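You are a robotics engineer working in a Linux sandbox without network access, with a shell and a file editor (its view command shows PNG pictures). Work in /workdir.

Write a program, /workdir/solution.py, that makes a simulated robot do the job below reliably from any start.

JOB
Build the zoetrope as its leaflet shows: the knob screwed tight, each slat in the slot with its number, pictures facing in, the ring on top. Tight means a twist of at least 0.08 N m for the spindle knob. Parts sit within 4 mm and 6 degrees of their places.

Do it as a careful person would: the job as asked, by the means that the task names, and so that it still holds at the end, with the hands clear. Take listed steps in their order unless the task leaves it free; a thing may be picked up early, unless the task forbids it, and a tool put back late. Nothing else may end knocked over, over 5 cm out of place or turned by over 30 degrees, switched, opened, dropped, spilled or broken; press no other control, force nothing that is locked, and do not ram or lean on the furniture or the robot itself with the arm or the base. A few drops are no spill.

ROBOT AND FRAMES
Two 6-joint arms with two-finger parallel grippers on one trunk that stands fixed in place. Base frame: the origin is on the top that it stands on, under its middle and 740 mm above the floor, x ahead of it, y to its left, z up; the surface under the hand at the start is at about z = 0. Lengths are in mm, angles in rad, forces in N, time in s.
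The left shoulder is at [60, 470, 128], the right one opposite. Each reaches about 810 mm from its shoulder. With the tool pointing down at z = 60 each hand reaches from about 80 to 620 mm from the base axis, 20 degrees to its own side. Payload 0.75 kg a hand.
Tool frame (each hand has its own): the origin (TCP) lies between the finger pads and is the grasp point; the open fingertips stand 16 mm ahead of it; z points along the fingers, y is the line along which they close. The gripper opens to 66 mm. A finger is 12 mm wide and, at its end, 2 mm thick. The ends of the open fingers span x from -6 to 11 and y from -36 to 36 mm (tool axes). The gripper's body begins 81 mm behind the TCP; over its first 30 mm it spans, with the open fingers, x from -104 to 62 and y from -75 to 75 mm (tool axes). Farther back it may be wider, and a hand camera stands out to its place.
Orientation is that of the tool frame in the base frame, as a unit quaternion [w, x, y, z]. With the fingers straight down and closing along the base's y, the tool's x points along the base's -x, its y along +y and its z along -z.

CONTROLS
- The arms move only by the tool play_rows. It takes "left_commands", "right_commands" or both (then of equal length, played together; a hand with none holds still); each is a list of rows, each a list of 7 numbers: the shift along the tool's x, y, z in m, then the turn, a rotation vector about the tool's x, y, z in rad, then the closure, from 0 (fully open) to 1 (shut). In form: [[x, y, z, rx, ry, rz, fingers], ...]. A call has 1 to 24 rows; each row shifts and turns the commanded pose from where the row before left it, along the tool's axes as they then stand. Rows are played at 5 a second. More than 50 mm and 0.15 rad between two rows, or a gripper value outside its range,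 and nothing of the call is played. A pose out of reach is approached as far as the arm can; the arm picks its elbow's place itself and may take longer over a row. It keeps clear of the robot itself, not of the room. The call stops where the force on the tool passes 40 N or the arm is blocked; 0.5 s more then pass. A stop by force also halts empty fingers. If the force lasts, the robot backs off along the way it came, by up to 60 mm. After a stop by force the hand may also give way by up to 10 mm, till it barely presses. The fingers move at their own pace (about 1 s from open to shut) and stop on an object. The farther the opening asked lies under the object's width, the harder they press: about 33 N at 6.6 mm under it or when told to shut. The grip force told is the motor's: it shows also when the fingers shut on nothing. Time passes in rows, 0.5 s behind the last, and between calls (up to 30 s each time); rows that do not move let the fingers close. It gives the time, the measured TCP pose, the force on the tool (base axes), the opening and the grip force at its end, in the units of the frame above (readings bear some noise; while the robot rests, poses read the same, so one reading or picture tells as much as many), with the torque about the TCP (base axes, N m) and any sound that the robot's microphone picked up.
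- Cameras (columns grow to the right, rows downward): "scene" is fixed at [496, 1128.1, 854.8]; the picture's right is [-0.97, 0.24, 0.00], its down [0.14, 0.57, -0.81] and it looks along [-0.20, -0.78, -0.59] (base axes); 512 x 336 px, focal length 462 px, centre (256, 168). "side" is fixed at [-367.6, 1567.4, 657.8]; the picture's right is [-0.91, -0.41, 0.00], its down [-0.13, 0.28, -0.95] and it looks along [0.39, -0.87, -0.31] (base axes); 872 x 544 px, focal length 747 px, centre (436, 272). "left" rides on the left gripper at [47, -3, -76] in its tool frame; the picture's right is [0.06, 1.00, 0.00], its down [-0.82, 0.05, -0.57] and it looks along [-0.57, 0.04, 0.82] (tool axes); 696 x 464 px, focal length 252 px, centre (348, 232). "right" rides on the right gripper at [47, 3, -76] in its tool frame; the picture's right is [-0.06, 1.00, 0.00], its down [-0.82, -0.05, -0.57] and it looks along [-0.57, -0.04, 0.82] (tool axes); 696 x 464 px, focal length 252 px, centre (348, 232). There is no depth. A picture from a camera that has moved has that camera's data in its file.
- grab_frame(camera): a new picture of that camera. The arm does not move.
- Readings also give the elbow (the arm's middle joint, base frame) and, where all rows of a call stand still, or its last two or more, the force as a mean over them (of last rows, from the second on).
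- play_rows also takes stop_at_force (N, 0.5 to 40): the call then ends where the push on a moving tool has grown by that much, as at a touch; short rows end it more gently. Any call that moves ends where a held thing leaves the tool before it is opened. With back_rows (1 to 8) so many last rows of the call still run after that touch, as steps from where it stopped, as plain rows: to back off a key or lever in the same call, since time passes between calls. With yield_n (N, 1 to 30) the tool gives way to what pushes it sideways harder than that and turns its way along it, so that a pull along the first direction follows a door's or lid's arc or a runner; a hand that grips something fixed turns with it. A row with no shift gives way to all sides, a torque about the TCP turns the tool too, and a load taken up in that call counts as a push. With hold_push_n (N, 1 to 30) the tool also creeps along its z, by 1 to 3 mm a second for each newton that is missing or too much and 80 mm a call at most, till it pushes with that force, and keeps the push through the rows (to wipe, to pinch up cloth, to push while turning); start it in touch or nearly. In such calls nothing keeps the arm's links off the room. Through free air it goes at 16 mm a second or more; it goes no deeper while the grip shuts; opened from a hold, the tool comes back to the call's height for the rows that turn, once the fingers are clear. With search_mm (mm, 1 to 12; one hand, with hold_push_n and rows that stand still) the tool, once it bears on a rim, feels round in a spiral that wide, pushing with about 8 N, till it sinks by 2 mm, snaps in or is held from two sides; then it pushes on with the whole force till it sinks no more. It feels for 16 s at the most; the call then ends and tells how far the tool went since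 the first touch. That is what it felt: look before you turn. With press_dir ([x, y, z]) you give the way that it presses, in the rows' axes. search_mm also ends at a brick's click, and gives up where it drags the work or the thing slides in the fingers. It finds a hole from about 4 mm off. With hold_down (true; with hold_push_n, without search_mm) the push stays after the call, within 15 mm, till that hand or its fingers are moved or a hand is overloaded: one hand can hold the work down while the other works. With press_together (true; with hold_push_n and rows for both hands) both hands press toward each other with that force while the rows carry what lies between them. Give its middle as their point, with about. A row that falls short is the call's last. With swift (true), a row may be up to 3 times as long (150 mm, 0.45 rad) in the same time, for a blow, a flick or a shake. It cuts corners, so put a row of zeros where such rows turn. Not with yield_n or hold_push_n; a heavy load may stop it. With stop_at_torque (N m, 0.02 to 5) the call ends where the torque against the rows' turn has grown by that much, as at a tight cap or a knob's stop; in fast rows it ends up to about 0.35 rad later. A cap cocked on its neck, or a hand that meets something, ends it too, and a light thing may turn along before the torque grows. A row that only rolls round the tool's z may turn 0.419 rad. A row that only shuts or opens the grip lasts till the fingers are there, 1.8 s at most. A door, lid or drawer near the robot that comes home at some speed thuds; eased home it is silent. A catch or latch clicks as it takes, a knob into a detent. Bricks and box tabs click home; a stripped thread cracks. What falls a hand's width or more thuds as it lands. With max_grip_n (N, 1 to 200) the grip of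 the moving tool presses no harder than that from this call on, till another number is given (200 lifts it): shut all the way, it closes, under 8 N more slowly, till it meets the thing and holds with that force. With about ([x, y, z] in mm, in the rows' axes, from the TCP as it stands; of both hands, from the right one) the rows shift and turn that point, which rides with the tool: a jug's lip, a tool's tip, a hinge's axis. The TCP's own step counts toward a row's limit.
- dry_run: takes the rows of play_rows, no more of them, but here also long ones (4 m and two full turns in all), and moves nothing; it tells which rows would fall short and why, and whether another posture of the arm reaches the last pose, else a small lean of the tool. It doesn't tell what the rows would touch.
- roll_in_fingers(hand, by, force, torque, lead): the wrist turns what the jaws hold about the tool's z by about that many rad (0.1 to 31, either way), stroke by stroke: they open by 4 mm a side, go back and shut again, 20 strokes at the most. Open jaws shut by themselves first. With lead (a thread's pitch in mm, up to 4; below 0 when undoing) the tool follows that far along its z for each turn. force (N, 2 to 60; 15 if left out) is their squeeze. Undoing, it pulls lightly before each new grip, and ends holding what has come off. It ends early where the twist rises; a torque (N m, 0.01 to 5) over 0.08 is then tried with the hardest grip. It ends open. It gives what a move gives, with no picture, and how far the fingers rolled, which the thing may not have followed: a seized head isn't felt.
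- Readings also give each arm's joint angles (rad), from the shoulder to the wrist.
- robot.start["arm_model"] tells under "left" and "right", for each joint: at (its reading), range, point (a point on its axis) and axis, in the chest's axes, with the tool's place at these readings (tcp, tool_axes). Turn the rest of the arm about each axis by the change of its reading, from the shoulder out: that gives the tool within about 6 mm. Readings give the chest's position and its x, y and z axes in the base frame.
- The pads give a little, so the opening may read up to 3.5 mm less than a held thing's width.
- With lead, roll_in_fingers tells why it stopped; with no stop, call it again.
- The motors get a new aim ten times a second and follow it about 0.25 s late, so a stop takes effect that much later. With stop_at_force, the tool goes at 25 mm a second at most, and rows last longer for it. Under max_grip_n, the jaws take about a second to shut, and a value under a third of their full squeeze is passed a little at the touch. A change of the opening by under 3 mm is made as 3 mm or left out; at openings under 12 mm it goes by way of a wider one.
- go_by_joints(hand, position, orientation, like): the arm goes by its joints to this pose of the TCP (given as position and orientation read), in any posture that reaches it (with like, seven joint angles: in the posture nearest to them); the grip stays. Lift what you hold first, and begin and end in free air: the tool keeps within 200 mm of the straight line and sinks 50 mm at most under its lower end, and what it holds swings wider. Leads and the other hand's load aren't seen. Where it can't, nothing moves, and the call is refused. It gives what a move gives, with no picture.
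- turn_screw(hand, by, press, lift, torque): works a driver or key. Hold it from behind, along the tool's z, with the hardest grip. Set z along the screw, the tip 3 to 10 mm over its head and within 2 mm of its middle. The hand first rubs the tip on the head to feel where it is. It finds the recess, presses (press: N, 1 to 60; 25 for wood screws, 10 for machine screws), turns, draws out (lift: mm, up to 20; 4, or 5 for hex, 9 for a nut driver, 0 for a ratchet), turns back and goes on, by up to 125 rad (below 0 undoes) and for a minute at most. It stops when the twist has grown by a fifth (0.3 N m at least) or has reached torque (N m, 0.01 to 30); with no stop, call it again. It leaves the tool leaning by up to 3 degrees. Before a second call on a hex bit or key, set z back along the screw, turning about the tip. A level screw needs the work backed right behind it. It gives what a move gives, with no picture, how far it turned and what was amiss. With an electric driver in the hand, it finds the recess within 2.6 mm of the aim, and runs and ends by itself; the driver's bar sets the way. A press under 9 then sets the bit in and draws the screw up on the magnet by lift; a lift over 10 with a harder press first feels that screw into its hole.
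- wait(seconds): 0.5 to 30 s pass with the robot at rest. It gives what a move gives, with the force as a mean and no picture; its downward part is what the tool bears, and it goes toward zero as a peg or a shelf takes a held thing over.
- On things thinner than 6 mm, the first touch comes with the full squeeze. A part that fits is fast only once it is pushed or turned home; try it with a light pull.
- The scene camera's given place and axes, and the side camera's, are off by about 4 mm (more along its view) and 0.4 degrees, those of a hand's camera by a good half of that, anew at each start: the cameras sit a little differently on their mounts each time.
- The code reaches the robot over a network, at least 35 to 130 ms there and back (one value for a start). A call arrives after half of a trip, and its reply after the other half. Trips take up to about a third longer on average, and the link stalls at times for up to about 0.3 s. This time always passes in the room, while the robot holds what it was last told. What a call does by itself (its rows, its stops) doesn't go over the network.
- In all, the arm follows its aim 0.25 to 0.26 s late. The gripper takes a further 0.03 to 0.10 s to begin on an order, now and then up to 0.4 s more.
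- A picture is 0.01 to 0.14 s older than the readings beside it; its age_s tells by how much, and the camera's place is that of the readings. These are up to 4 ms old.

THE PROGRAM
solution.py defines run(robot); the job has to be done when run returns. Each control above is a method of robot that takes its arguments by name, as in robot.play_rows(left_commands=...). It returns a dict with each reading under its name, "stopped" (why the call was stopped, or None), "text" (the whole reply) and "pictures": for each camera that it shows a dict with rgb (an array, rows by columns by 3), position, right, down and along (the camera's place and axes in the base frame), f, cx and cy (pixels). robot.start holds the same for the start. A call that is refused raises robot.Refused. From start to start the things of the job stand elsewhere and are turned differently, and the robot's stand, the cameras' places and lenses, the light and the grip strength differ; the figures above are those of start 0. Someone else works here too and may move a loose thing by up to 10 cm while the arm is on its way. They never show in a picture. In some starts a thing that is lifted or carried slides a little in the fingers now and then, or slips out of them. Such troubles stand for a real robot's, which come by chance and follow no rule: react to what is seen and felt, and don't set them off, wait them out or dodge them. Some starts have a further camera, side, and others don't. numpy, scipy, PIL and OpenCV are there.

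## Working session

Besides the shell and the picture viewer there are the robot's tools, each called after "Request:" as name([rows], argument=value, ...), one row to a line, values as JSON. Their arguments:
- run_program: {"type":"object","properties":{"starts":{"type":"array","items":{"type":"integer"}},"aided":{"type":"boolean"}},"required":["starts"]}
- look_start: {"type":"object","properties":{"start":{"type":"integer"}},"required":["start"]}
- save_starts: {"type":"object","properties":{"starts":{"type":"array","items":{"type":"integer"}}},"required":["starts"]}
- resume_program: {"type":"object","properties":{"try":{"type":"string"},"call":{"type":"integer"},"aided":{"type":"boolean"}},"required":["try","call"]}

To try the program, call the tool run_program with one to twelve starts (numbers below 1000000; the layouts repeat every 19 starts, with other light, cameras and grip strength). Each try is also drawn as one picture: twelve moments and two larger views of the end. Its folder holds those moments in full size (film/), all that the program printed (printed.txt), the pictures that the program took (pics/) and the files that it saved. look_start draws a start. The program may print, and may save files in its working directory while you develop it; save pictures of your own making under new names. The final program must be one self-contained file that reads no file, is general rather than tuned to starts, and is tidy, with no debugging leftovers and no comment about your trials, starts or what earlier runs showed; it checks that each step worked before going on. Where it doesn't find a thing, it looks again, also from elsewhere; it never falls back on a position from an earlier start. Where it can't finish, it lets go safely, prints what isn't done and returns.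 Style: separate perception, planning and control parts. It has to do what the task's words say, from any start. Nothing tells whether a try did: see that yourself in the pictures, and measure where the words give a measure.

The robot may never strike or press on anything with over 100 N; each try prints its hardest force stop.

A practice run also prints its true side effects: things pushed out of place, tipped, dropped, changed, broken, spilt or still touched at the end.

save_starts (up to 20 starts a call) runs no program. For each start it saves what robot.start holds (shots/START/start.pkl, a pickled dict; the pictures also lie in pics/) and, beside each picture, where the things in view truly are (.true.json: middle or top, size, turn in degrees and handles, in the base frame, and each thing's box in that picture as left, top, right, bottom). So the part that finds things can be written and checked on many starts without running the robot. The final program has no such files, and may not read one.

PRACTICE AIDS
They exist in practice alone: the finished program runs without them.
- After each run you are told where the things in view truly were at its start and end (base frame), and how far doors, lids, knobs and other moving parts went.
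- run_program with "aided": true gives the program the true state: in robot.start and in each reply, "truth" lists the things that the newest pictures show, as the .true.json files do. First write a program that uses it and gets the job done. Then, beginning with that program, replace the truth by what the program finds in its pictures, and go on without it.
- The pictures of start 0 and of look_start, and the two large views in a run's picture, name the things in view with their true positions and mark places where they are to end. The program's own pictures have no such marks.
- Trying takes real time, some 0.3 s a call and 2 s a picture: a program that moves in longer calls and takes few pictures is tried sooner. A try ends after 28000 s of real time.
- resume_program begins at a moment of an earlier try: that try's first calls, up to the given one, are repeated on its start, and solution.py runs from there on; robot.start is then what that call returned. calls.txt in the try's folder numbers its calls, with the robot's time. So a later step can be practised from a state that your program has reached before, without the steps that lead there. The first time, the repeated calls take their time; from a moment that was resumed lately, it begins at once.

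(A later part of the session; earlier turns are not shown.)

```bash
cd /workdir; cat src/55_grips.py src/60_arm.py
```

```text
# ======================================================================================
# Planning: grips, and where to put things
# ======================================================================================

STAND_OFF = 45.0
YAWS = np.arange(-180, 180, 15) * DEG
Grip = namedtuple("Grip", "arm hold gap")     # hold: the tool's pose in the part's frame


def grip_width(name):
    if name in TUBES:
        return 2 * TUBES[name].radius
    widths = {"foot": 2 * SPINDLE_RADIUS, "disc": 2 * HUB_RADIUS, "ring": RING_RADIUS + 1 - RING_INNER}
    return widths.get(name, SLAT_THICKNESS)


def pinch(point, axes, depth, middle=PAD_MIDDLE):
    """The tool's pose with a point between its pads, so deep behind the fingertips."""
    return pose(point, axes) @ pose((-middle, 0, depth - FINGER_TIP))


def tube_grips(name, frame):
    """(cost, pose) of the ways to take a small part by its round wall; a lying one so that it can be stood up."""
    def overreach(lean, depth, under):
        return max(0, 1.5 + 5 * abs(math.sin(lean)) + depth * math.cos(lean) - under)

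    radius, height = TUBES[name][:2]
    centre, lying = middle_of(name, frame), tilt_of(frame) > 45 * DEG
    under = radius if lying else height / 2
    if lying:
        ways = itertools.product(heading(frame[:3, 2]) + np.array([0, math.pi]), np.array([55, 48, 42, -35]) * DEG)
    else:
        ways = itertools.product(YAWS, np.array([0, 20, 32, 44, 54, -20, -32]) * DEG)
    for yaw, lean in ways:
        depth = np.clip((under - 1.5 - 5 * abs(math.sin(lean))) / math.cos(lean), 3, 8)
        point, axes = centre + overreach(lean, depth, under) * Z, tool_axes(yaw, lean)
        if lying:
            point -= overreach(math.pi / 2 - abs(lean), depth, height / 2) * np.sign(lean) * toward(yaw)
        else:
            axes = turn_onto(Z, frame[:3, 2]) @ axes
        middle = 0 if name == "knob" and not lean else PAD_MIDDLE
        yield (0 if lying or not lean else 3 + 2 * lean ** 2), pinch(point, axes, depth, middle)


def grips(name, frame):
    """(cost, pose) of the ways to take a part."""
    if name in TUBES:
        return list(tube_grips(name, frame))
    if name == "ring":
        wall = (RING_RADIUS + 1 + RING_INNER) / 2
        holds = [pinch(wall * toward(yaw) + 3 * Z, tool_axes(yaw + sign * math.pi / 2), 0)
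                 for yaw in YAWS for sign in (1, -1)]
    elif name in NUMBERS:
        holds = [pinch(SLAT_HEIGHT * Z, tool_axes(sign * math.pi / 2), 17) for sign in (1, -1)]
    else:
        holds = [pinch({"foot": 54, "disc": 12}[name] * Z, tool_axes(yaw), 0) for yaw in YAWS]
    return [(0, frame @ hold) for hold in holds]


def work_seat(planner):
    """The place on the disc's rim at which both hands set slats in best; x points outward."""
    def cost(seat):
        options = [(0, tool, 25 * seat[:3, 0]) for _, tool in grips(1, seat)]
        return max(planner.best_pose(arm, options, room, 25)[0] for arm in planner.arms) + 0.05 * seat[0, 0]

    scene = planner.scene
    room = Room(scene, planner.cloud(scene.mounted), hand_hulls(20))
    rim_top = pose(SLOT_RADIUS * X + (SEATS["disc"] + RIM_TOP) * Z)
    return min((pose(scene.axis, turn(angle * Z)) @ rim_top for angle in YAWS), key=cost)


def turn_to_work(planner, number):
    """How far the disc has to turn to bring a slot to the work place."""
    return wrapped(heading(work_seat(planner)[:3, 0]) - heading(planner.scene.seat(number)[:3, 0]))


def choose_grip(planner, name):
    """The hand and the hold that make a part easiest to take and to mount."""
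    def onward(arm, hold):
        if name in NUMBERS:
            return planner.effort(arm, work @ hold)
        if name == "disc":
            return min(3, planner.effort(arm, pose(scene.axis + SPINDLE_TOP * Z, work[:3, :3] @ turn(30 * DEG * Z)) @ hold))
        return 0

    scene, best = planner.scene, (math.inf, None)
    frame, work = scene.frame(name), work_seat(planner)
    sunk = scene.floor(frame[:3, 3]) - carry(frame, np.concatenate(bodies(name)))[:, 2].min()
    frame = shifted(frame, max(0, sunk) * Z)
    for arm, spare in itertools.product([arm for arm in planner.arms if not arm.load], (22, 12)):
        gap = grip_width(name) + spare
        options = [(cost + 6 / spare + onward(arm, inverse(frame) @ tool), tool, STAND_OFF * Z)
                   for cost, tool in grips(name, frame)]
        cost, tool = planner.best_pose(arm, options, planner.room(arm, gap, [name], other_hand=False))
        if cost < best[0]:
            best = cost, Grip(arm, inverse(frame) @ tool, gap)
    if best[1] is None:
        raise Trouble(f"no hand can take the {title(name)}")
    return best[1]


def choose_centring(planner, offset):
    """The grip on the ring, where it belongs, whose fingers close along its offset and so push it back."""
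    seat, best = planner.scene.seat("ring"), (math.inf, None)
    gap = grip_width("ring") + 14 + 2 * length(offset)
    options = [(20 * (tool[:3, 0] @ unit(offset)) ** 2, tool, STAND_OFF * Z) for _, tool in grips("ring", seat)]
    for arm in planner.arms:
        cost, tool = planner.best_pose(arm, options, planner.room(arm, gap, planner.scene.mounted, other_hand=False))
        if cost < best[0]:
            best = cost, Grip(arm, inverse(seat) @ tool, gap)
    if best[1] is None:
        raise Trouble("no hand can centre the ring")
    return best[1]


def choose_placing(planner, arm, place, turn_cost=0.0):
    """(cost, frame) of the part in hand standing at a place, turned as suits the arm best."""
    options = [(turn_cost * yaw ** 2, place @ pose(axes=turn(yaw * Z)) @ inverse(arm.in_hand), 35 * Z) for yaw in YAWS]
    room = Room(planner.scene, planner.cloud([arm.load, *planner.scene.mounted]), hand_hulls(arm.gap + 16))
    cost, tool = planner.best_pose(arm, options, room)
    return cost, None if tool is None else tool @ arm.in_hand


def spot_gaps(planner, spots, but=()):
    """How far each spot on the table is from the nearest thing or board's edge."""
    cloud = np.concatenate([planner.cloud(but), *(carry(board, BOARD_EDGES) for board in planner.scene.boards.values())])
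    return cKDTree(cloud[cloud[:, 2] < 150, :2]).query(np.asarray(spots)[..., :2])[0]


def choose_spot(planner, arm):
    """The frame in which to stand the part in hand on the nearest free spot in easy reach."""
    middle = arm.chain.shoulder * (1, 1, 0) + 330 * toward(-np.sign(arm.chain.shoulder[1]) * 0.6)
    spots = sorted(middle + box(np.arange(-160, 161, 20), np.arange(-160, 161, 20), [0]), key=lambda p: length(p - middle))
    radius = np.linalg.norm(np.concatenate(bodies(arm.load))[:, :2], axis=1).max()
    drop = max(0, 1 - carry(inverse(arm.in_hand), hand_hulls(arm.gap)[0])[:, 2].min())      # the fingers may stand out
    best = math.inf, None
    for spot in np.array(spots)[spot_gaps(planner, spots) > radius + 30]:
        option = choose_placing(planner, arm, pose(spot + (planner.scene.floor(spot) + drop) * Z))
        best = min(best, option, key=lambda each: each[0])
        if best[0] < 2:
            return best[1]
    if best[1] is None:
        raise Trouble(f"there is no room to put the {title(arm.load)} down")
    return best[1]


def better_site(planner):
    """A spot to slide the foot to, at which both hands reach it clearly better than where it stands; or None."""
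    def cost(spots):
        reach = np.max([np.linalg.norm((spots - arm.chain.shoulder)[..., :2], axis=-1) for arm in planner.arms], 0)
        return reach + 0.15 * np.linalg.norm(spots - start, axis=-1)

    start, spots = planner.scene.axis, box(np.arange(235, 340, 5), np.arange(-60, 100, 5), [0])
    shares = np.linspace(0, 1, 12)[:, None]
    gaps = spot_gaps(planner, start + shares[..., None] * (spots - start), planner.scene.mounted) - FOOT_RADIUS
    spots = spots[(gaps > np.minimum(18, gaps[0] - 2 + 30 * shares)).all(0) & (cost(spots) < cost(start) - 15)]
    return spots[cost(spots).argmin()] if len(spots) else None


def title(name):
    return f"slat {name}" if name in NUMBERS else name


def choose_turning(planner, angle):
    """The grip, on the disc's rim or on a slat in it, for turning it by this angle; and the width that it takes."""
    scene, best = planner.scene, (math.inf, None, None)
    disc, onward = scene.frame("disc"), turned_about(scene.axis, angle * Z)
    for arm, number in itertools.product([arm for arm in planner.arms if not arm.load], NUMBERS):
        seated = number in scene.mounted
        width = SLAT_THICKNESS if seated else DISC_RADIUS - RIM_INNER
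        tip = (0, 0, SLAT_HEIGHT - SLOT_DEPTH - 17) if seated else ((DISC_RADIUS + RIM_INNER) / 2 - SLOT_RADIUS, 0, -6)
        tools = [disc @ slot_frame(number) @ pinch(tip, tool_axes(sign * math.pi / 2), 0) for sign in (1, -1)]
        options = [(planner.effort(arm, onward @ tool), tool, STAND_OFF * Z) for tool in tools
                   if abs(wrapped(heading(-tool[:3, 0]) - heading(tool[:3, 3] - arm.chain.shoulder)) + angle) < 2.6]
        cost, tool = planner.best_pose(arm, options, planner.room(arm, width + 14, ["disc", number], other_hand=False))
        if cost < best[0]:
            best = cost, Grip(arm, inverse(disc) @ tool, width + 14), width
    if best[1] is None:
        raise Trouble("no hand can turn the disc")
    return best[1:]


# ======================================================================================
# Control: one arm
# ======================================================================================

class Arm:
    """Moves one hand through true poses, making up for its joints' friction and errors."""

    SLACK = np.array([3, 10, 7, 3, 3, 3]) / 1000    # a joint stops this far short of its aim,
    SAG = np.array([0, 8, 0, 0, 0, 0]) / 1000       # and gravity adds this
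    JITTER = np.array([2, 2.5, 2.5, 2, 2, 2]) / 1000
    SHOULDER, ROLL = np.eye(6)[[1, 5]]
    SUBSETS = [np.array(bits) for bits in itertools.product((False, True), repeat=6)]

    def __init__(self, robot, side, calibration):
        self.robot, self.side, self.calibration = robot, side, calibration
        self.chain = calibration.chains[side]
        self.closure, self.parked = 0.0, False
        self.load = self.origin = None          # what it holds, and where that stood
        self.in_hand = self.as_taken = None     # that thing's pose in the tool's frame, now and at first
        self.camera_offsets, self.casts = [], []
        self.shunned = []       # joint angles on the way to which it was stopped
        self.take(robot.start)
        self.aim = self.joints.copy()

    def take(self, reply):
        """Stores a reply's readings, with the joint angles refined by the tool's finer pose reading."""
        w, x, y, z = reply[self.side + "_orientation"]
        read = pose(reply[self.side + "_position"], Rotation.from_quat([x, y, z, w]).as_matrix())
        joints = np.array(reply[self.side + "_joint angles"])[Chain.USED]
        weights = np.repeat([1.0, 0.012], 3)
        slopes = np.r_[self.chain.jacobian(joints, read[:3, 3]) * weights[:, None], np.eye(6)]
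        misfit = np.r_[twist_between(self.chain.forward(joints), read) * weights, np.zeros(6)]
        self.joints = joints + np.linalg.lstsq(slopes, misfit, rcond=None)[0]
        self.read = pose(read[:3, 3], self.chain.forward(self.joints)[:3, :3])
        self.gap = reply[self.side + "_finger_gap"]
        self.moment = np.array(reply[self.side + "_moment"])
        return reply

    @property
    def tool(self):
        return self.calibration.true_tool(self.side, self.joints, self.read)

    @property
    def load_frame(self):
        return self.tool @ self.in_hand

    def joints_for(self, tool, margin=0.03):
        joints = self.calibration.joints_for(self.side, tool, margin)
        if joints is None:
            raise Trouble(f"the {self.side} hand cannot reach {np.round(tool[:3, 3])}")
        return joints

    def look(self):
        """A new picture from this hand, with the fingers masked."""
        picture = self.robot.grab_frame(camera=self.side)["pictures"][self.side]
        axes = np.array([picture["right"], picture["down"], picture["along"]]).T
        read = pose(picture["position"], Rotation.from_matrix(axes).as_matrix()) @ inverse(CAMERA[self.side])
        self.camera_offsets.append(read[:3, 3] - self.read[:3, 3])
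        view = View(picture, None)
        view.side, view.joints, view.gap = self.side, self.joints, self.gap
        view.read = shifted(read, -np.median(self.camera_offsets, axis=0))
        self.calibration.refresh(view)
        view = view.without(carry(view.tool, hull) for hull in finger_hulls(self.gap))
        self.casts += [cast for cast in [table_cast(view)] if cast is not None]
        if self.casts:
            cast = np.median(self.casts, 0).astype(np.float32)
            view.rgb = np.minimum(view.rgb * cast, 255 * cast.min())    # what is overexposed stays colourless
        return view

    def play(self, aims, **options):
        """Commands these joint angles, one row each. False where the arm was stopped."""
        for first in range(0, len(aims), 24):
            poses = [self.chain.forward(aim) for aim in [self.aim, *aims[first:first + 24]]]
            steps = [inverse(before) @ after for before, after in zip(poses, poses[1:])]
            rows = [[*map(float, np.r_[step[:3, 3] / 1000, turn_of(step[:3, :3])]), self.closure] for step in steps]
            if self.take(self.robot.play_rows(**{self.side + "_commands": rows}, **options))["stopped"]:
                self.aim = self.joints.copy()
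                return False
            self.aim = np.array(aims[first:first + 24][-1])
        return True

    def paced(self, corners, speed):
        """Joint angles along a polyline, one for each row, easing in and out; speed is in mm a row."""
        fine = [corners[0]]
        for before, after in zip(corners, corners[1:]):
            count = 1 + int(np.abs(after - before).max() / 0.1)
            fine += [before + (after - before) * (i + 1) / count for i in range(count)]
        poses = [self.chain.forward(joints) for joints in fine]
        twists = [twist_between(before, after) for before, after in zip(poses, poses[1:])]
        rows = np.r_[0, np.cumsum([max(length(t[3:]) / speed, length(t[:3]) / min(0.11, speed / 150), 1e-6)
                                   for t in twists])]
        ramp = [0.4, 0.7] if rows[-1] > 3 else []
        shares = np.cumsum(ramp + [1.0] * math.ceil(rows[-1] - 2 * sum(ramp)) + ramp[::-1])
        return np.array([np.interp(shares / shares[-1] * rows[-1], rows, joint) for joint in np.array(fine).T]).T

    def follow(self, corners, speed=35.0, free=True, **options):
        """Takes the joints through these readings; a move in free air also corrects the idea of the aim."""
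        path = self.paced([self.joints, *corners], speed)
        way, aims = np.clip((self.aim + self.SAG - self.joints) / self.SLACK, -1, 1), []
        for before, after in zip([self.joints, *path], path):
            way = np.clip(way + (after - before) / 0.002, -1, 1)
            aims.append(after + way * self.SLACK - self.SAG)
        done = self.play(aims, **options)
        if done and free:
            self.aim = self.aim + 0.8 * (self.joints - path[-1])
        return done

    def glide(self, tool, speed=15.0, free=True, **options):
        """Moves the tool along a straight line."""
        start = self.tool
        twist = twist_between(start, tool)
        count = 1 + int(max(length(twist[3:]) / 15, length(twist[:3]) / 0.1))
        corners = [self.joints_for(twisted(start, twist * (i + 1) / count)) for i in range(count)]
        return self.follow(corners, speed, free, **options)

    def nudge(self, change, rows=1, free=True, **options):
        """Moves some joints a little and lets the others rest."""
        wanted = self.joints + change
        start = self.joints + np.sign(change) * self.SLACK - self.SAG
        done = self.play([start + change * (i + 1) / rows for i in range(rows)], **options)
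        if done and free:
            self.aim = self.aim + 0.5 * (self.joints - wanted) * (change != 0)
        return done

    def settle(self, tool, tolerance, point=(0, 0, 0), tries=8):
        """Corrects the pose with as few joints as will do. The tolerance is a twist at a point of the tool."""
        for attempt in range(tries + 1):
            now, wanted = self.tool @ pose(point), tool @ pose(point)
            error = twist_between(now, wanted) / tolerance
            if np.abs(error).max() < 1 or attempt == tries:
                return np.abs(error).max() < 1
            if length(wanted[:3, 3] - now[:3, 3]) > 15:
                self.glide(tool)
                continue
            slopes = self.chain.jacobian(self.joints, now[:3, 3]) / np.asarray(tolerance)[:, None]
            options = []
            for subset in self.SUBSETS[1:]:
                change = np.zeros(6)
                change[subset] = np.linalg.lstsq(np.r_[slopes[:, subset], np.eye(subset.sum()) / 0.05],
                                                 np.r_[error, np.zeros(subset.sum())], rcond=None)[0]
                jitter = ((slopes * self.JITTER)[:, subset] ** 2).sum()
                options.append((length(error - slopes @ change) ** 2 + 0.15 * jitter, change))
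            self.nudge(min(options, key=lambda option: option[0])[1])

    def set_gap(self, gap):
        """Opens or shuts the fingers and waits for them."""
        closure = float(np.clip(1 - gap / FULL_GAP, 0, 1))
        if closure != self.closure:
            self.closure = closure
            self.play([self.aim] * 2)

    def relax(self):
        """Takes back whatever the command has beyond where the tool is."""
        self.follow([self.joints])

    def above(self, tool, depth):
        """The pose from which the shoulder alone lowers the tool to this one."""
        joints = self.joints_for(tool) - self.SHOULDER * depth / length((tool[:3, 3] - self.chain.shoulder)[:2])
        return self.calibration.true_tool(self.side, joints, self.chain.forward(joints))

    def lower(self, depth, rows=3, free=False):
        """Lowers the tool by the shoulder alone, which keeps its course and presses softly."""
        return self.nudge(self.SHOULDER * depth / length((self.tool[:3, 3] - self.chain.shoulder)[:2]), rows, free)

    def roll(self, angle, step=0.4, **options):
        """Turns the last joint's aim and leaves the others."""
        rows = math.ceil(abs(angle) / step)
        return self.play([self.aim + self.ROLL * angle * (i + 1) / rows for i in range(rows)], **options)

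    def drag(self, shift):
        """Slides a heavy thing over the table, taking some of its weight and leading it as far as it trails."""
        start, lead, count = self.tool, 10 * Z, 1 + int(length(shift) / 20)
        for share in np.minimum(np.arange(1, count + 3) / count, 1):
            goal = shifted(start, shift * share)
            if not self.play(self.paced([self.aim, self.joints_for(shifted(goal, lead)) - self.SAG], 6)):
                break
            lead = np.clip(lead + 0.6 * (goal - self.tool)[:3, 3] * (1, 1, 0), -25, 25)
        self.relax()

    def feel_round(self, width):
        """Presses lightly and feels in a spiral for a hole."""
        self.play([self.aim] * 3, hold_push_n=5, search_mm=width)
        self.aim = self.joints.copy()


class Mover:
    """Takes the hands across the table, one at a time."""

    def __init__(self, planner):
        self.planner, self.arms = planner, planner.arms

    def other(self, arm):
        return next(each for each in self.arms if each is not arm)

    def nearest(self, point):
        """The arms without a load, the one nearest to a point first."""
        return sorted((arm for arm in self.arms if not arm.load), key=lambda arm: length(point - arm.chain.shoulder))

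    def travel(self, arm, tool):
        other = self.other(arm)
        if not other.load:
            self.park(other)
        arm.parked = False
        if not arm.follow(self.planner.route(arm, arm.joints_for(tool))):
            arm.shunned.append(arm.joints_for(tool))
            raise Trouble(f"the {arm.side} hand was stopped on its way")

    def park(self, arm):
        if not arm.parked:
            sign = np.sign(arm.chain.shoulder[1])
            goal = arm.joints_for(pose((300, 340 * sign, 260), tool_axes(-0.5 * sign)))
            arm.parked = arm.follow(self.planner.route(arm, goal))
```

```bash
cd /workdir; cat src/70_look.py
```

```text
# ======================================================================================
# Perception: going to look
# ======================================================================================

class Lookout:
    """Finds things with the hands' cameras and keeps the scene up to date."""

    # The right hand's places: heading from its shoulder, radius, height, lean. The left hand's mirror them.
    SURVEY = ((72, 340, 320, 10), (52, 240, 320, -10), (5, 190, 320, -5), (0, 400, 320, 10), (28, 400, 340, 22),
              (18, 290, 240, 32))
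    FURTHER = ((100, 260, 300, -10), (45, 300, 260, 0), (-25, 250, 300, 0), (-12, 440, 260, 20), (12, 460, 260, 20),
               (50, 440, 300, 5))
    STUDY = ((0, 0, 250), (35, 18, 220), (-35, -8, 220))    # swing, lean, distance
    LOOSE = {"foot": spread(0.01 * DEG, (60, 60, 0.1)), "disc": spread(np.array([5, 5, 20]) * DEG, (60, 60, 4))}
    MOVED = spread(np.array([0.7, 0.7, 20]) * DEG, (60, 60, 0.5))
    LIKELY, SURE = 0.45, 0.75       # the share of a part's outline that a picture bears out

    def __init__(self, calibration, scene, planner, mover):
        self.calibration, self.scene, self.planner, self.mover = calibration, scene, planner, mover
        self.dial_read = False

    def look_at(self, arm, point, distance, **options):
        """A view of a point, or None where the hand cannot get one."""
        tool = self.planner.viewpoint(arm, point, distance, **options)
        if tool is None:
            return None
        if not arm.load:
            arm.set_gap(FULL_GAP)
        try:
            self.mover.travel(arm, tool)
        except Trouble:
            return None
        return arm.look()

    def look_by_nearest(self, point, distance, swing):
        """A view of a point from the nearest free hand that can get one, or None."""
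        views = (self.look_at(arm, point, distance, swing=swing) for arm in self.mover.nearest(point))
        return next((view for view in views if view is not None), None)

    def sweep(self, arm, places):
        views = []
        for swing, radius, height, lean in places:
            yaw = -np.sign(arm.chain.shoulder[1]) * swing * DEG
            tool = pose(arm.chain.shoulder * (1, 1, 0) + radius * toward(yaw) + height * Z, tool_axes(yaw, lean * DEG))
            if self.planner.effort(arm, tool) < math.inf and self.planner.room(arm, other_hand=False).gap(tool) > 15:
                self.mover.travel(arm, tool)
                views.append(arm.look())
        return views

    def calibrate_mount(self, side, picture):
        """Finds how a camera sits on its hand, from the open fingers in its picture."""
        view = View(picture, self.calibration.mount(side))
        fit = fit_outline([view], lambda eye: finger_outline(FULL_GAP), pose(), spread(0.3 * DEG, 2.5), (10, 6, 3, 2, 1.5))
        self.calibration.observe_fingers(side, fit)

    def survey(self):
        """Calibrates both arms and notes where everything is."""
        views = []
        for arm in self.mover.arms:
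            for places in (self.SURVEY, self.FURTHER):
                own = self.sweep(arm, places)
                for name, view in itertools.product(("disc", "foot"), own):
                    self.sight(view, name)
                views += own
                self.note_furniture(views)
                if arm.side in self.scene.boards:
                    break
            else:
                raise Trouble(f"the {arm.side} rack is nowhere to be seen")
            if "disc" in self.scene.landmarks and self.mover.nearest(self.scene.frame("disc")[:3, 3])[0] is arm:
                self.study(arm, "disc")
            self.study(arm, "foot")
        self.note_furniture(views)
        if "disc" not in self.scene.landmarks:
            self.find("disc")
        for name in ("ring", *TUBES):
            self.scene.hints[name] = self.candidates(views, name)
            if name == "ring" and self.scene.hints[name]:
                self.scene.places[name] = pose(self.scene.hints[name][0])

    def note_furniture(self, views):
        disc = [carry(frame, bodies(name)[0]) for name, frame in self.scene.landmarks.items() if name == "disc"]
        views = [self.calibration.refresh(view).without(disc) for view in views]
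        for side, sign in zip(SIDES, (1, -1)):
            board = spot_board([view for view in views if view.side == side] or views, sign)
            if board is not None:
                self.scene.boards[side] = board
                self.scene.places.update({(side, i): board @ place for i, place in enumerate(RACK_PLACES)})
        leaflet = spot_leaflet(views)
        if leaflet is not None:
            self.scene.places["leaflet"] = leaflet

    def study(self, arm, name, looks=STUDY):
        """Looks at a landmark from several sides, till the arm's calibration foretells the last picture."""
        for _ in range(3):
            if self.scene.frame(name) is None:
                self.find(name)
            for swing, lean, distance in looks:
                before = self.scene.frame(name)
                view = self.look_at(arm, before[:3, 3] + 20 * Z, distance, swing=swing * DEG, lean=lean * DEG)
                seen = view is not None and self.sight(view, name)
            if seen and length(self.scene.frame(name)[:3, 3] - before[:3, 3]) < 3 and self.calibration.misfit < 25:
                return
            self.calibration.distrust(arm.side)
            if not seen:
                self.find(name)
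        raise Trouble(f"the {arm.side} hand's pictures of the {name} do not agree")

    # ----- the foot and the disc

    def unhidden(self, view, name):
        """The view without what the hands hold, the other hand and the parts that are mounted on a landmark."""
        hulls = [carry(arm.load_frame, body) for arm in self.mover.arms if arm.load for body in bodies(arm.load)]
        hulls += [carry(arm.tool, hull) for arm in self.mover.arms if arm.side != view.side for hull in hand_hulls(arm.gap)]
        if name == self.scene.base and name in self.scene.landmarks:
            above = self.scene.mounted[self.scene.mounted.index(name) + 1:]
            hulls += [carry(self.scene.frame(part), body) for part in above for body in bodies(part)]
        return view.without(hulls, 3)

    def marks(self, view, name):
        """A landmark's rough pose in a view, with some of its points and their pixels; or None."""
        if name == "disc":
            return spot_disc(view, SEATS[name] if name in self.scene.mounted else BOARD_TOP)
        rough, middle = spot_foot([view]), FOOT_RIM * Z[None]
        return None if rough is None else (rough, middle, view.project(carry(rough, middle)))

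    def learn(self, view, name, marks):
        """Fits a landmark near where it is expected and gives the fit to the calibration."""
        expected = self.scene.landmarks[name]
        covariance, guesses = self.calibration.doubt(view, expected[:3, 3], name), [expected]
        if marks:
            rough, points, pixels = marks
            slots = round(wrapped(heading(expected[:3, 0]) - heading(rough[:3, 0])) / (30 * DEG))
            guesses.append(fit_points(view, points @ turn(slots * 30 * DEG * Z), pixels, expected, covariance))
        if name == "disc":
            angles = np.array([-13, -8, -3, 3, 8, 13]) * DEG
            guesses += [expected @ pose(axes=turn(angle * Z)) for angle in angles if angle ** 2 < 9 * covariance[2, 2]]
        fit = best_fit([self.unhidden(view, name)], self.scene.shape(name), expected, covariance, guesses,
                       (5, 3, 2, 1.5, 1.5))
        return fit.share > 0.72 and fit.count > 45 and self.calibration.observe(view, name, fit)

    def elsewhere(self, view, name, marks):
        """Poses that a landmark may have where it is not as expected."""
        before = self.scene.landmarks.get(name)
        places = [marks[0][:3, 3]] if marks else []
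        if name == self.scene.base and "knob" in self.scene.mounted:
            places += [place for place, _ in spot_tubes([view], TUBES["knob"], lambda points: SEATS["knob"])[:3]]
        if before is None or name not in self.scene.mounted:
            return [marks[0]] if marks else []
        return [shifted(before, (place - before[:3, 3]) * (1, 1, 0)) for place in places]

    def sight(self, view, name):
        """Learns from a landmark in a view, also where it has been moved. False where it doesn't show."""
        marks = self.marks(self.unhidden(self.calibration.refresh(view), name), name)
        before, covariance = self.scene.landmarks.get(name), self.calibration.covariance.copy()
        if before is None or not self.learn(view, name, marks):
            for guess in self.elsewhere(view, name, marks):
                self.calibration.set_landmark(name, guess, self.MOVED if name == self.scene.base == "disc" else self.LOOSE[name])
                if self.learn(view, name, marks):
                    self.dial_read &= name != "disc"
                    break
            else:
                self.calibration.covariance = covariance
                self.scene.landmarks.pop(name, None)
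                if before is not None:
                    self.scene.landmarks[name] = before
                return False
        if name == "disc":
            dial = read_dial(self.calibration.refresh(view), self.scene.landmarks[name])
            if dial is not None:
                self.scene.landmarks[name], self.dial_read = dial, True
        return True

    def confirm_base(self, arm, view=None):
        """Makes sure where the spindle is: from a view at hand, from a free hand or by a search. Gives the view."""
        name = self.scene.base

        def confirms(view):
            return view is not None and self.sight(view, name) and (self.dial_read or arm.load not in NUMBERS)

        if confirms(view):
            return view
        for each, (distance, swing) in itertools.product(self.mover.nearest(self.scene.axis), ((260, 0), (320, 0.6))):
            view = self.look_at(each, self.scene.frame(name)[:3, 3], distance, swing=swing,
                                lean=30 * DEG if arm.load else 10 * DEG)
            if confirms(view):
                return view
        view = self.find(name)
        if not confirms(view):
            raise Trouble("the numbers on the disc cannot be read")
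        return view

    # ----- loose parts

    def candidates(self, views, name):
        """Places at which the ring or a small part may be."""
        if name == "ring":
            return [frame[:3, 3] for frame in [spot_ring(views)] if frame is not None]
        hulls = self.scene.hulls(but=[name])
        views = [self.calibration.refresh(view).without(hulls, 3) for view in views]
        return [place for place, _ in spot_tubes(views, TUBES[name], self.scene.floor)]

    def likeliest(self, view, name):
        """How well the best match for the ring or a small part explains a close view, and its frame."""
        best = 0, None
        for place in [] if view is None else self.candidates([view], name)[:3]:
            if name == "ring":
                fit = fit_outline([view], ring_outline, pose(place), spread(4 * DEG, (6, 6, 5)), (8, 5, 3, 2, 1.5))
                best = fit.share * min(1, fit.count / 100), fit.pose
            elif length(place - view.eye) < 280 and best[0] < self.SURE:
                best = max(best, fit_tube(view, TUBES[name], place), key=lambda option: option[0])
        return best

    def recognise(self, name, place, swing):
        """Looks at a place from close by, and again from another side if in doubt. Gives the view if the thing is there."""
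        distance = 170 if name in TUBES else 260
        view = self.look_by_nearest(place + 10 * Z, distance, swing)
        if name in self.LOOSE:
            return view if view is not None and self.sight(view, name) else None
        score, frame = self.likeliest(view, name)
        if self.LIKELY < score < self.SURE:
            first, view = frame, self.look_by_nearest(frame[:3, 3], distance, swing - 1.1)
            score, frame = self.likeliest(view, name)
            if score > self.LIKELY and length(middle_of(name, frame) - middle_of(name, first)) < 5:
                score = self.SURE
        if score < self.SURE:
            return None
        self.scene.places[name] = frame
        for side, board in self.scene.boards.items():
            self.scene.boards[side] = fit_outline([view.without(self.scene.hulls())], board_outline, board,
                                                  spread((1e-4, 1e-4, 0.5 * DEG), (3, 3, 0.1)), (8, 5, 3, 2)).pose
        return view

    def searches(self, name):
        """Lists of places to inspect, from ever wider searches."""
        hints = self.scene.hints.pop(name, [])
        yield hints
        for arm in self.mover.nearest(hints[0] if hints else 0 * Z):
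            looks = [functools.partial(self.sweep, arm, places) for places in (self.SURVEY, self.FURTHER)]
            if hints:
                looks.insert(0, lambda: [self.look_at(arm, hints[0], 320, swing=swing) for swing in (0.6, -0.6)])
            for look in looks:
                views = [view for view in look() if view is not None]
                if name in self.LOOSE:
                    yield [self.scene.frame(name)[:3, 3] for view in views if self.sight(view, name)][-1:]
                elif views:
                    yield self.candidates(views, name)

    def find(self, name):
        """Looks for a thing till it is seen from close by; gives that view."""
        if name in NUMBERS:
            return self.read_racks()
        if name in self.scene.mounted:
            self.scene.hints[name] = [frame[:3, 3] for frame in [self.scene.frame(name)] if frame is not None]
        else:
            self.scene.forget(name)
        tried = []
        for place in itertools.chain.from_iterable(self.searches(name)):
            earlier = sum(length(place - other) < 25 for other in tried)
            if earlier < 2:
                tried.append(place)
                view = self.recognise(name, place, 0.8 * earlier)
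                if view is not None:
                    return view
        raise Trouble(f"the {name} is nowhere to be seen")

    def refit(self, view, name):
        """Refines a loose part's pose from just above it. False where it isn't there."""
        if name in self.LOOSE:
            return self.sight(view, name)
        expected = self.scene.frame(name)
        lying = tilt_of(expected) > 45 * DEG
        covariance = spread(np.array([0.7, 0.7, 4 if lying else 0.7]) * DEG, (2.5, 2.5, 0.6 if name in TUBES else 1))
        fit = best_fit([view], self.scene.shape(name), expected, covariance, jogged(expected, 3), (5, 3, 2, 1.5))
        if fit.share < 0.5 or fit.count < 12:
            return False
        self.scene.places[name] = fit.pose
        return True

    def read_rack(self, arm, along, distance):
        """Looks at a rack from a place along it. Gives each slat's frame and how well it matches each number."""
        board = self.scene.boards[arm.side]
        point = carry(board, (0, along, 55))
        view = self.look_at(arm, point, distance, swing=heading(board[:3, 0]) - heading(point - arm.chain.shoulder),
                            lean=38 * DEG, row=115)
        if view is None:
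            return []
        rack = fit_rack(view, board, 0)
        if rack.share < 0.6 and 1 not in self.scene.mounted:
            rack = fit_rack(view, board, 60)
        if rack.share >= 0.6:
            self.scene.boards[arm.side] = pose(rack.pose[:3, 3] * (1, 1, 0), turn(heading(rack.pose[:3, 0]) * Z))
        slats = [fit_outline([view], self.scene.shape(1), rack.pose @ place, spread(1.2 * DEG, (0.7, 0.7, 0.3))).pose
                 for place in RACK_PLACES]
        return [(slat, read_slat(view, slat)) for slat in slats]

    def read_racks(self):
        """Finds the slats that stand in the racks and reads their numbers, from more places while some are missing."""
        wanted = np.array([number for number in NUMBERS if number not in self.scene.mounted])
        frames, scores = {}, {}
        for alongs, distance in (((-60, 60), 230), ((110, 0, -110), 200)):
            for arm, along in itertools.product(self.mover.arms, alongs):
                for i, (frame, reading) in enumerate(self.read_rack(arm, along, distance)):
                    place = arm.side, i
                    if abs(RACK_PLACES[i][1, 3] - along) < 80 or place not in frames:
                        frames[place] = frame
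                    scores[place] = np.maximum(scores.get(place, 0), reading[wanted - 1])
            table, places = np.reshape(list(scores.values()), (-1, len(wanted))), list(frames.values())
            found = {int(wanted[column]): places[row] for row, column in zip(*linear_sum_assignment(table, maximize=True))
                     if table[row, column] > max(0.7, table[row].max() - 0.05)}
            if len(found) == len(wanted):
                break
        if not found:
            raise Trouble("no slat can be read in the racks")
        for name in [name for name in self.scene.places if name in NUMBERS or isinstance(name, tuple)]:
            del self.scene.places[name]
        self.scene.places.update(found)

    # ----- what a hand holds

    def check_load(self, arm, *others):
        """Measures how a part lies in the hand, from its own camera and any other views. Gives its own view."""
        view, name = arm.look(), arm.load
        hand = [carry(view.tool, hull) for hull in hand_hulls(arm.gap)]
        views = [view] + [self.calibration.refresh(other).without(hand, 3) for other in others]
        start, pads = view.tool @ arm.as_taken, view.tool @ pose((PAD_MIDDLE, 0, 8))

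        def play(pivot, slide):
            return spread_in(pads, np.array([0.5, pivot, 0.6]) * DEG, (slide, 0.4, 0.8 * slide), start[:3, 3])

        if name in NUMBERS:
            start = fit_points(view, *slat_tips(view, start), start, 4 * play(0.25, 4.5))
            fit = fit_outline(views, lambda eye: slat_outline(eye, 0, 66), start, play(0.4, 0.5))
        else:
            shape = self.scene.shape(name)
            if name in TUBES:
                shape = functools.partial(tube_outline, tube=TUBES[name]._replace(contrast=ANY_STEP))
            guesses = [shifted(start, pads[:3, :3] @ slide) for slide in box((0, -2.5, 2.5, -5, 5), [0], (0, 4))]
            fit = best_fit(views, shape, start, play(1.5, 2.2), [arm.load_frame, *guesses], (5, 3, 2, 1.5))
        if fit.share > 0.5:
            arm.in_hand = inverse(view.tool) @ fit.pose
        return view

    def check_slat_face(self, arm):
        """Measures from the other hand how far a slat has swung in the fingers; its own camera sees it edge-on."""
        other, start = self.mover.other(arm), arm.load_frame
        middle, pads = carry(start, SLAT_HEIGHT / 2 * Z), arm.tool @ pose((PAD_MIDDLE, 0, 8))
        swing = 0.6 * wrapped(heading(start[:3, 0]) - heading(middle - other.chain.shoulder))
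        view = self.look_at(other, middle, 200, swing=swing, lean=40 * DEG)
        if view is not None:
            view = view.without([carry(arm.tool, hull) for hull in hand_hulls(arm.gap)], 3)
            covariance = spread_in(pads, np.array([0.5, 8, 0.6]) * DEG, (4, 1, 4), start[:3, 3])
            guesses = [turned_about(pads[:3, 3], pads[:3, 1] * angle * DEG) @ shifted(start, -drop * Z)
                       for angle in range(-12, 13, 4) for drop in (0, 5)]
            fit = best_fit([view], slat_outline, start, covariance, guesses, (5, 3, 2, 1.5))
            if fit.share > 0.7:
                change = twist_between(arm.in_hand, inverse(arm.tool) @ fit.pose)
                arm.in_hand = arm.as_taken = twisted(arm.in_hand, change * (0, 1, 0, 1, 0, 1))

    # ----- what is mounted

    def fit_at_seat(self, view, name):
        seat, shape = self.scene.seat(name), self.scene.shape(name)
        if name in TUBES:
            covariance = spread(1 * DEG, (1, 1, 3))
            shape = functools.partial(tube_outline, tube=TUBES[name]._replace(contrast=ANY_STEP))
            if TUBES[name].bore:
                view = view.without([self.scene.axis + drum(BORE, SEATS[name] + TUBES[name].height, SPINDLE_TOP, 8)])
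        else:
            covariance = spread(3 * DEG, (3, 3, 5)) if name == "ring" else spread(np.array([2, 2, 1]) * DEG, (1, 1, 3))
        return best_fit([view], shape, seat, covariance, [shifted(seat, rise * Z) for rise in (0, 4, 8)], (5, 3, 2, 1.5))

    def offset_from_seat(self, arm, name, allowed):
        """The shift from a part's seat to where it shows, or None. It looks from more sides while that seems too much."""
        offsets = []
        for swing in (None, 0, 0.7, -0.7):
            middle = middle_of(name, self.scene.seat(name))
            view = arm.look() if swing is None else self.look_at(arm, middle, 200, swing=swing, lean=25 * DEG)
            if view is not None:
                self.sight(view, self.scene.base)
                fit = self.fit_at_seat(self.calibration.refresh(view), name)
                if fit.share > self.LIKELY and fit.count > 10:
                    offsets.append(middle_of(name, fit.pose) - middle_of(name, self.scene.seat(name)))
                    if length(offsets[-1] / allowed) < 1:
                        return offsets[-1]
        return np.median(offsets, 0) if len(offsets) > 1 else None
```

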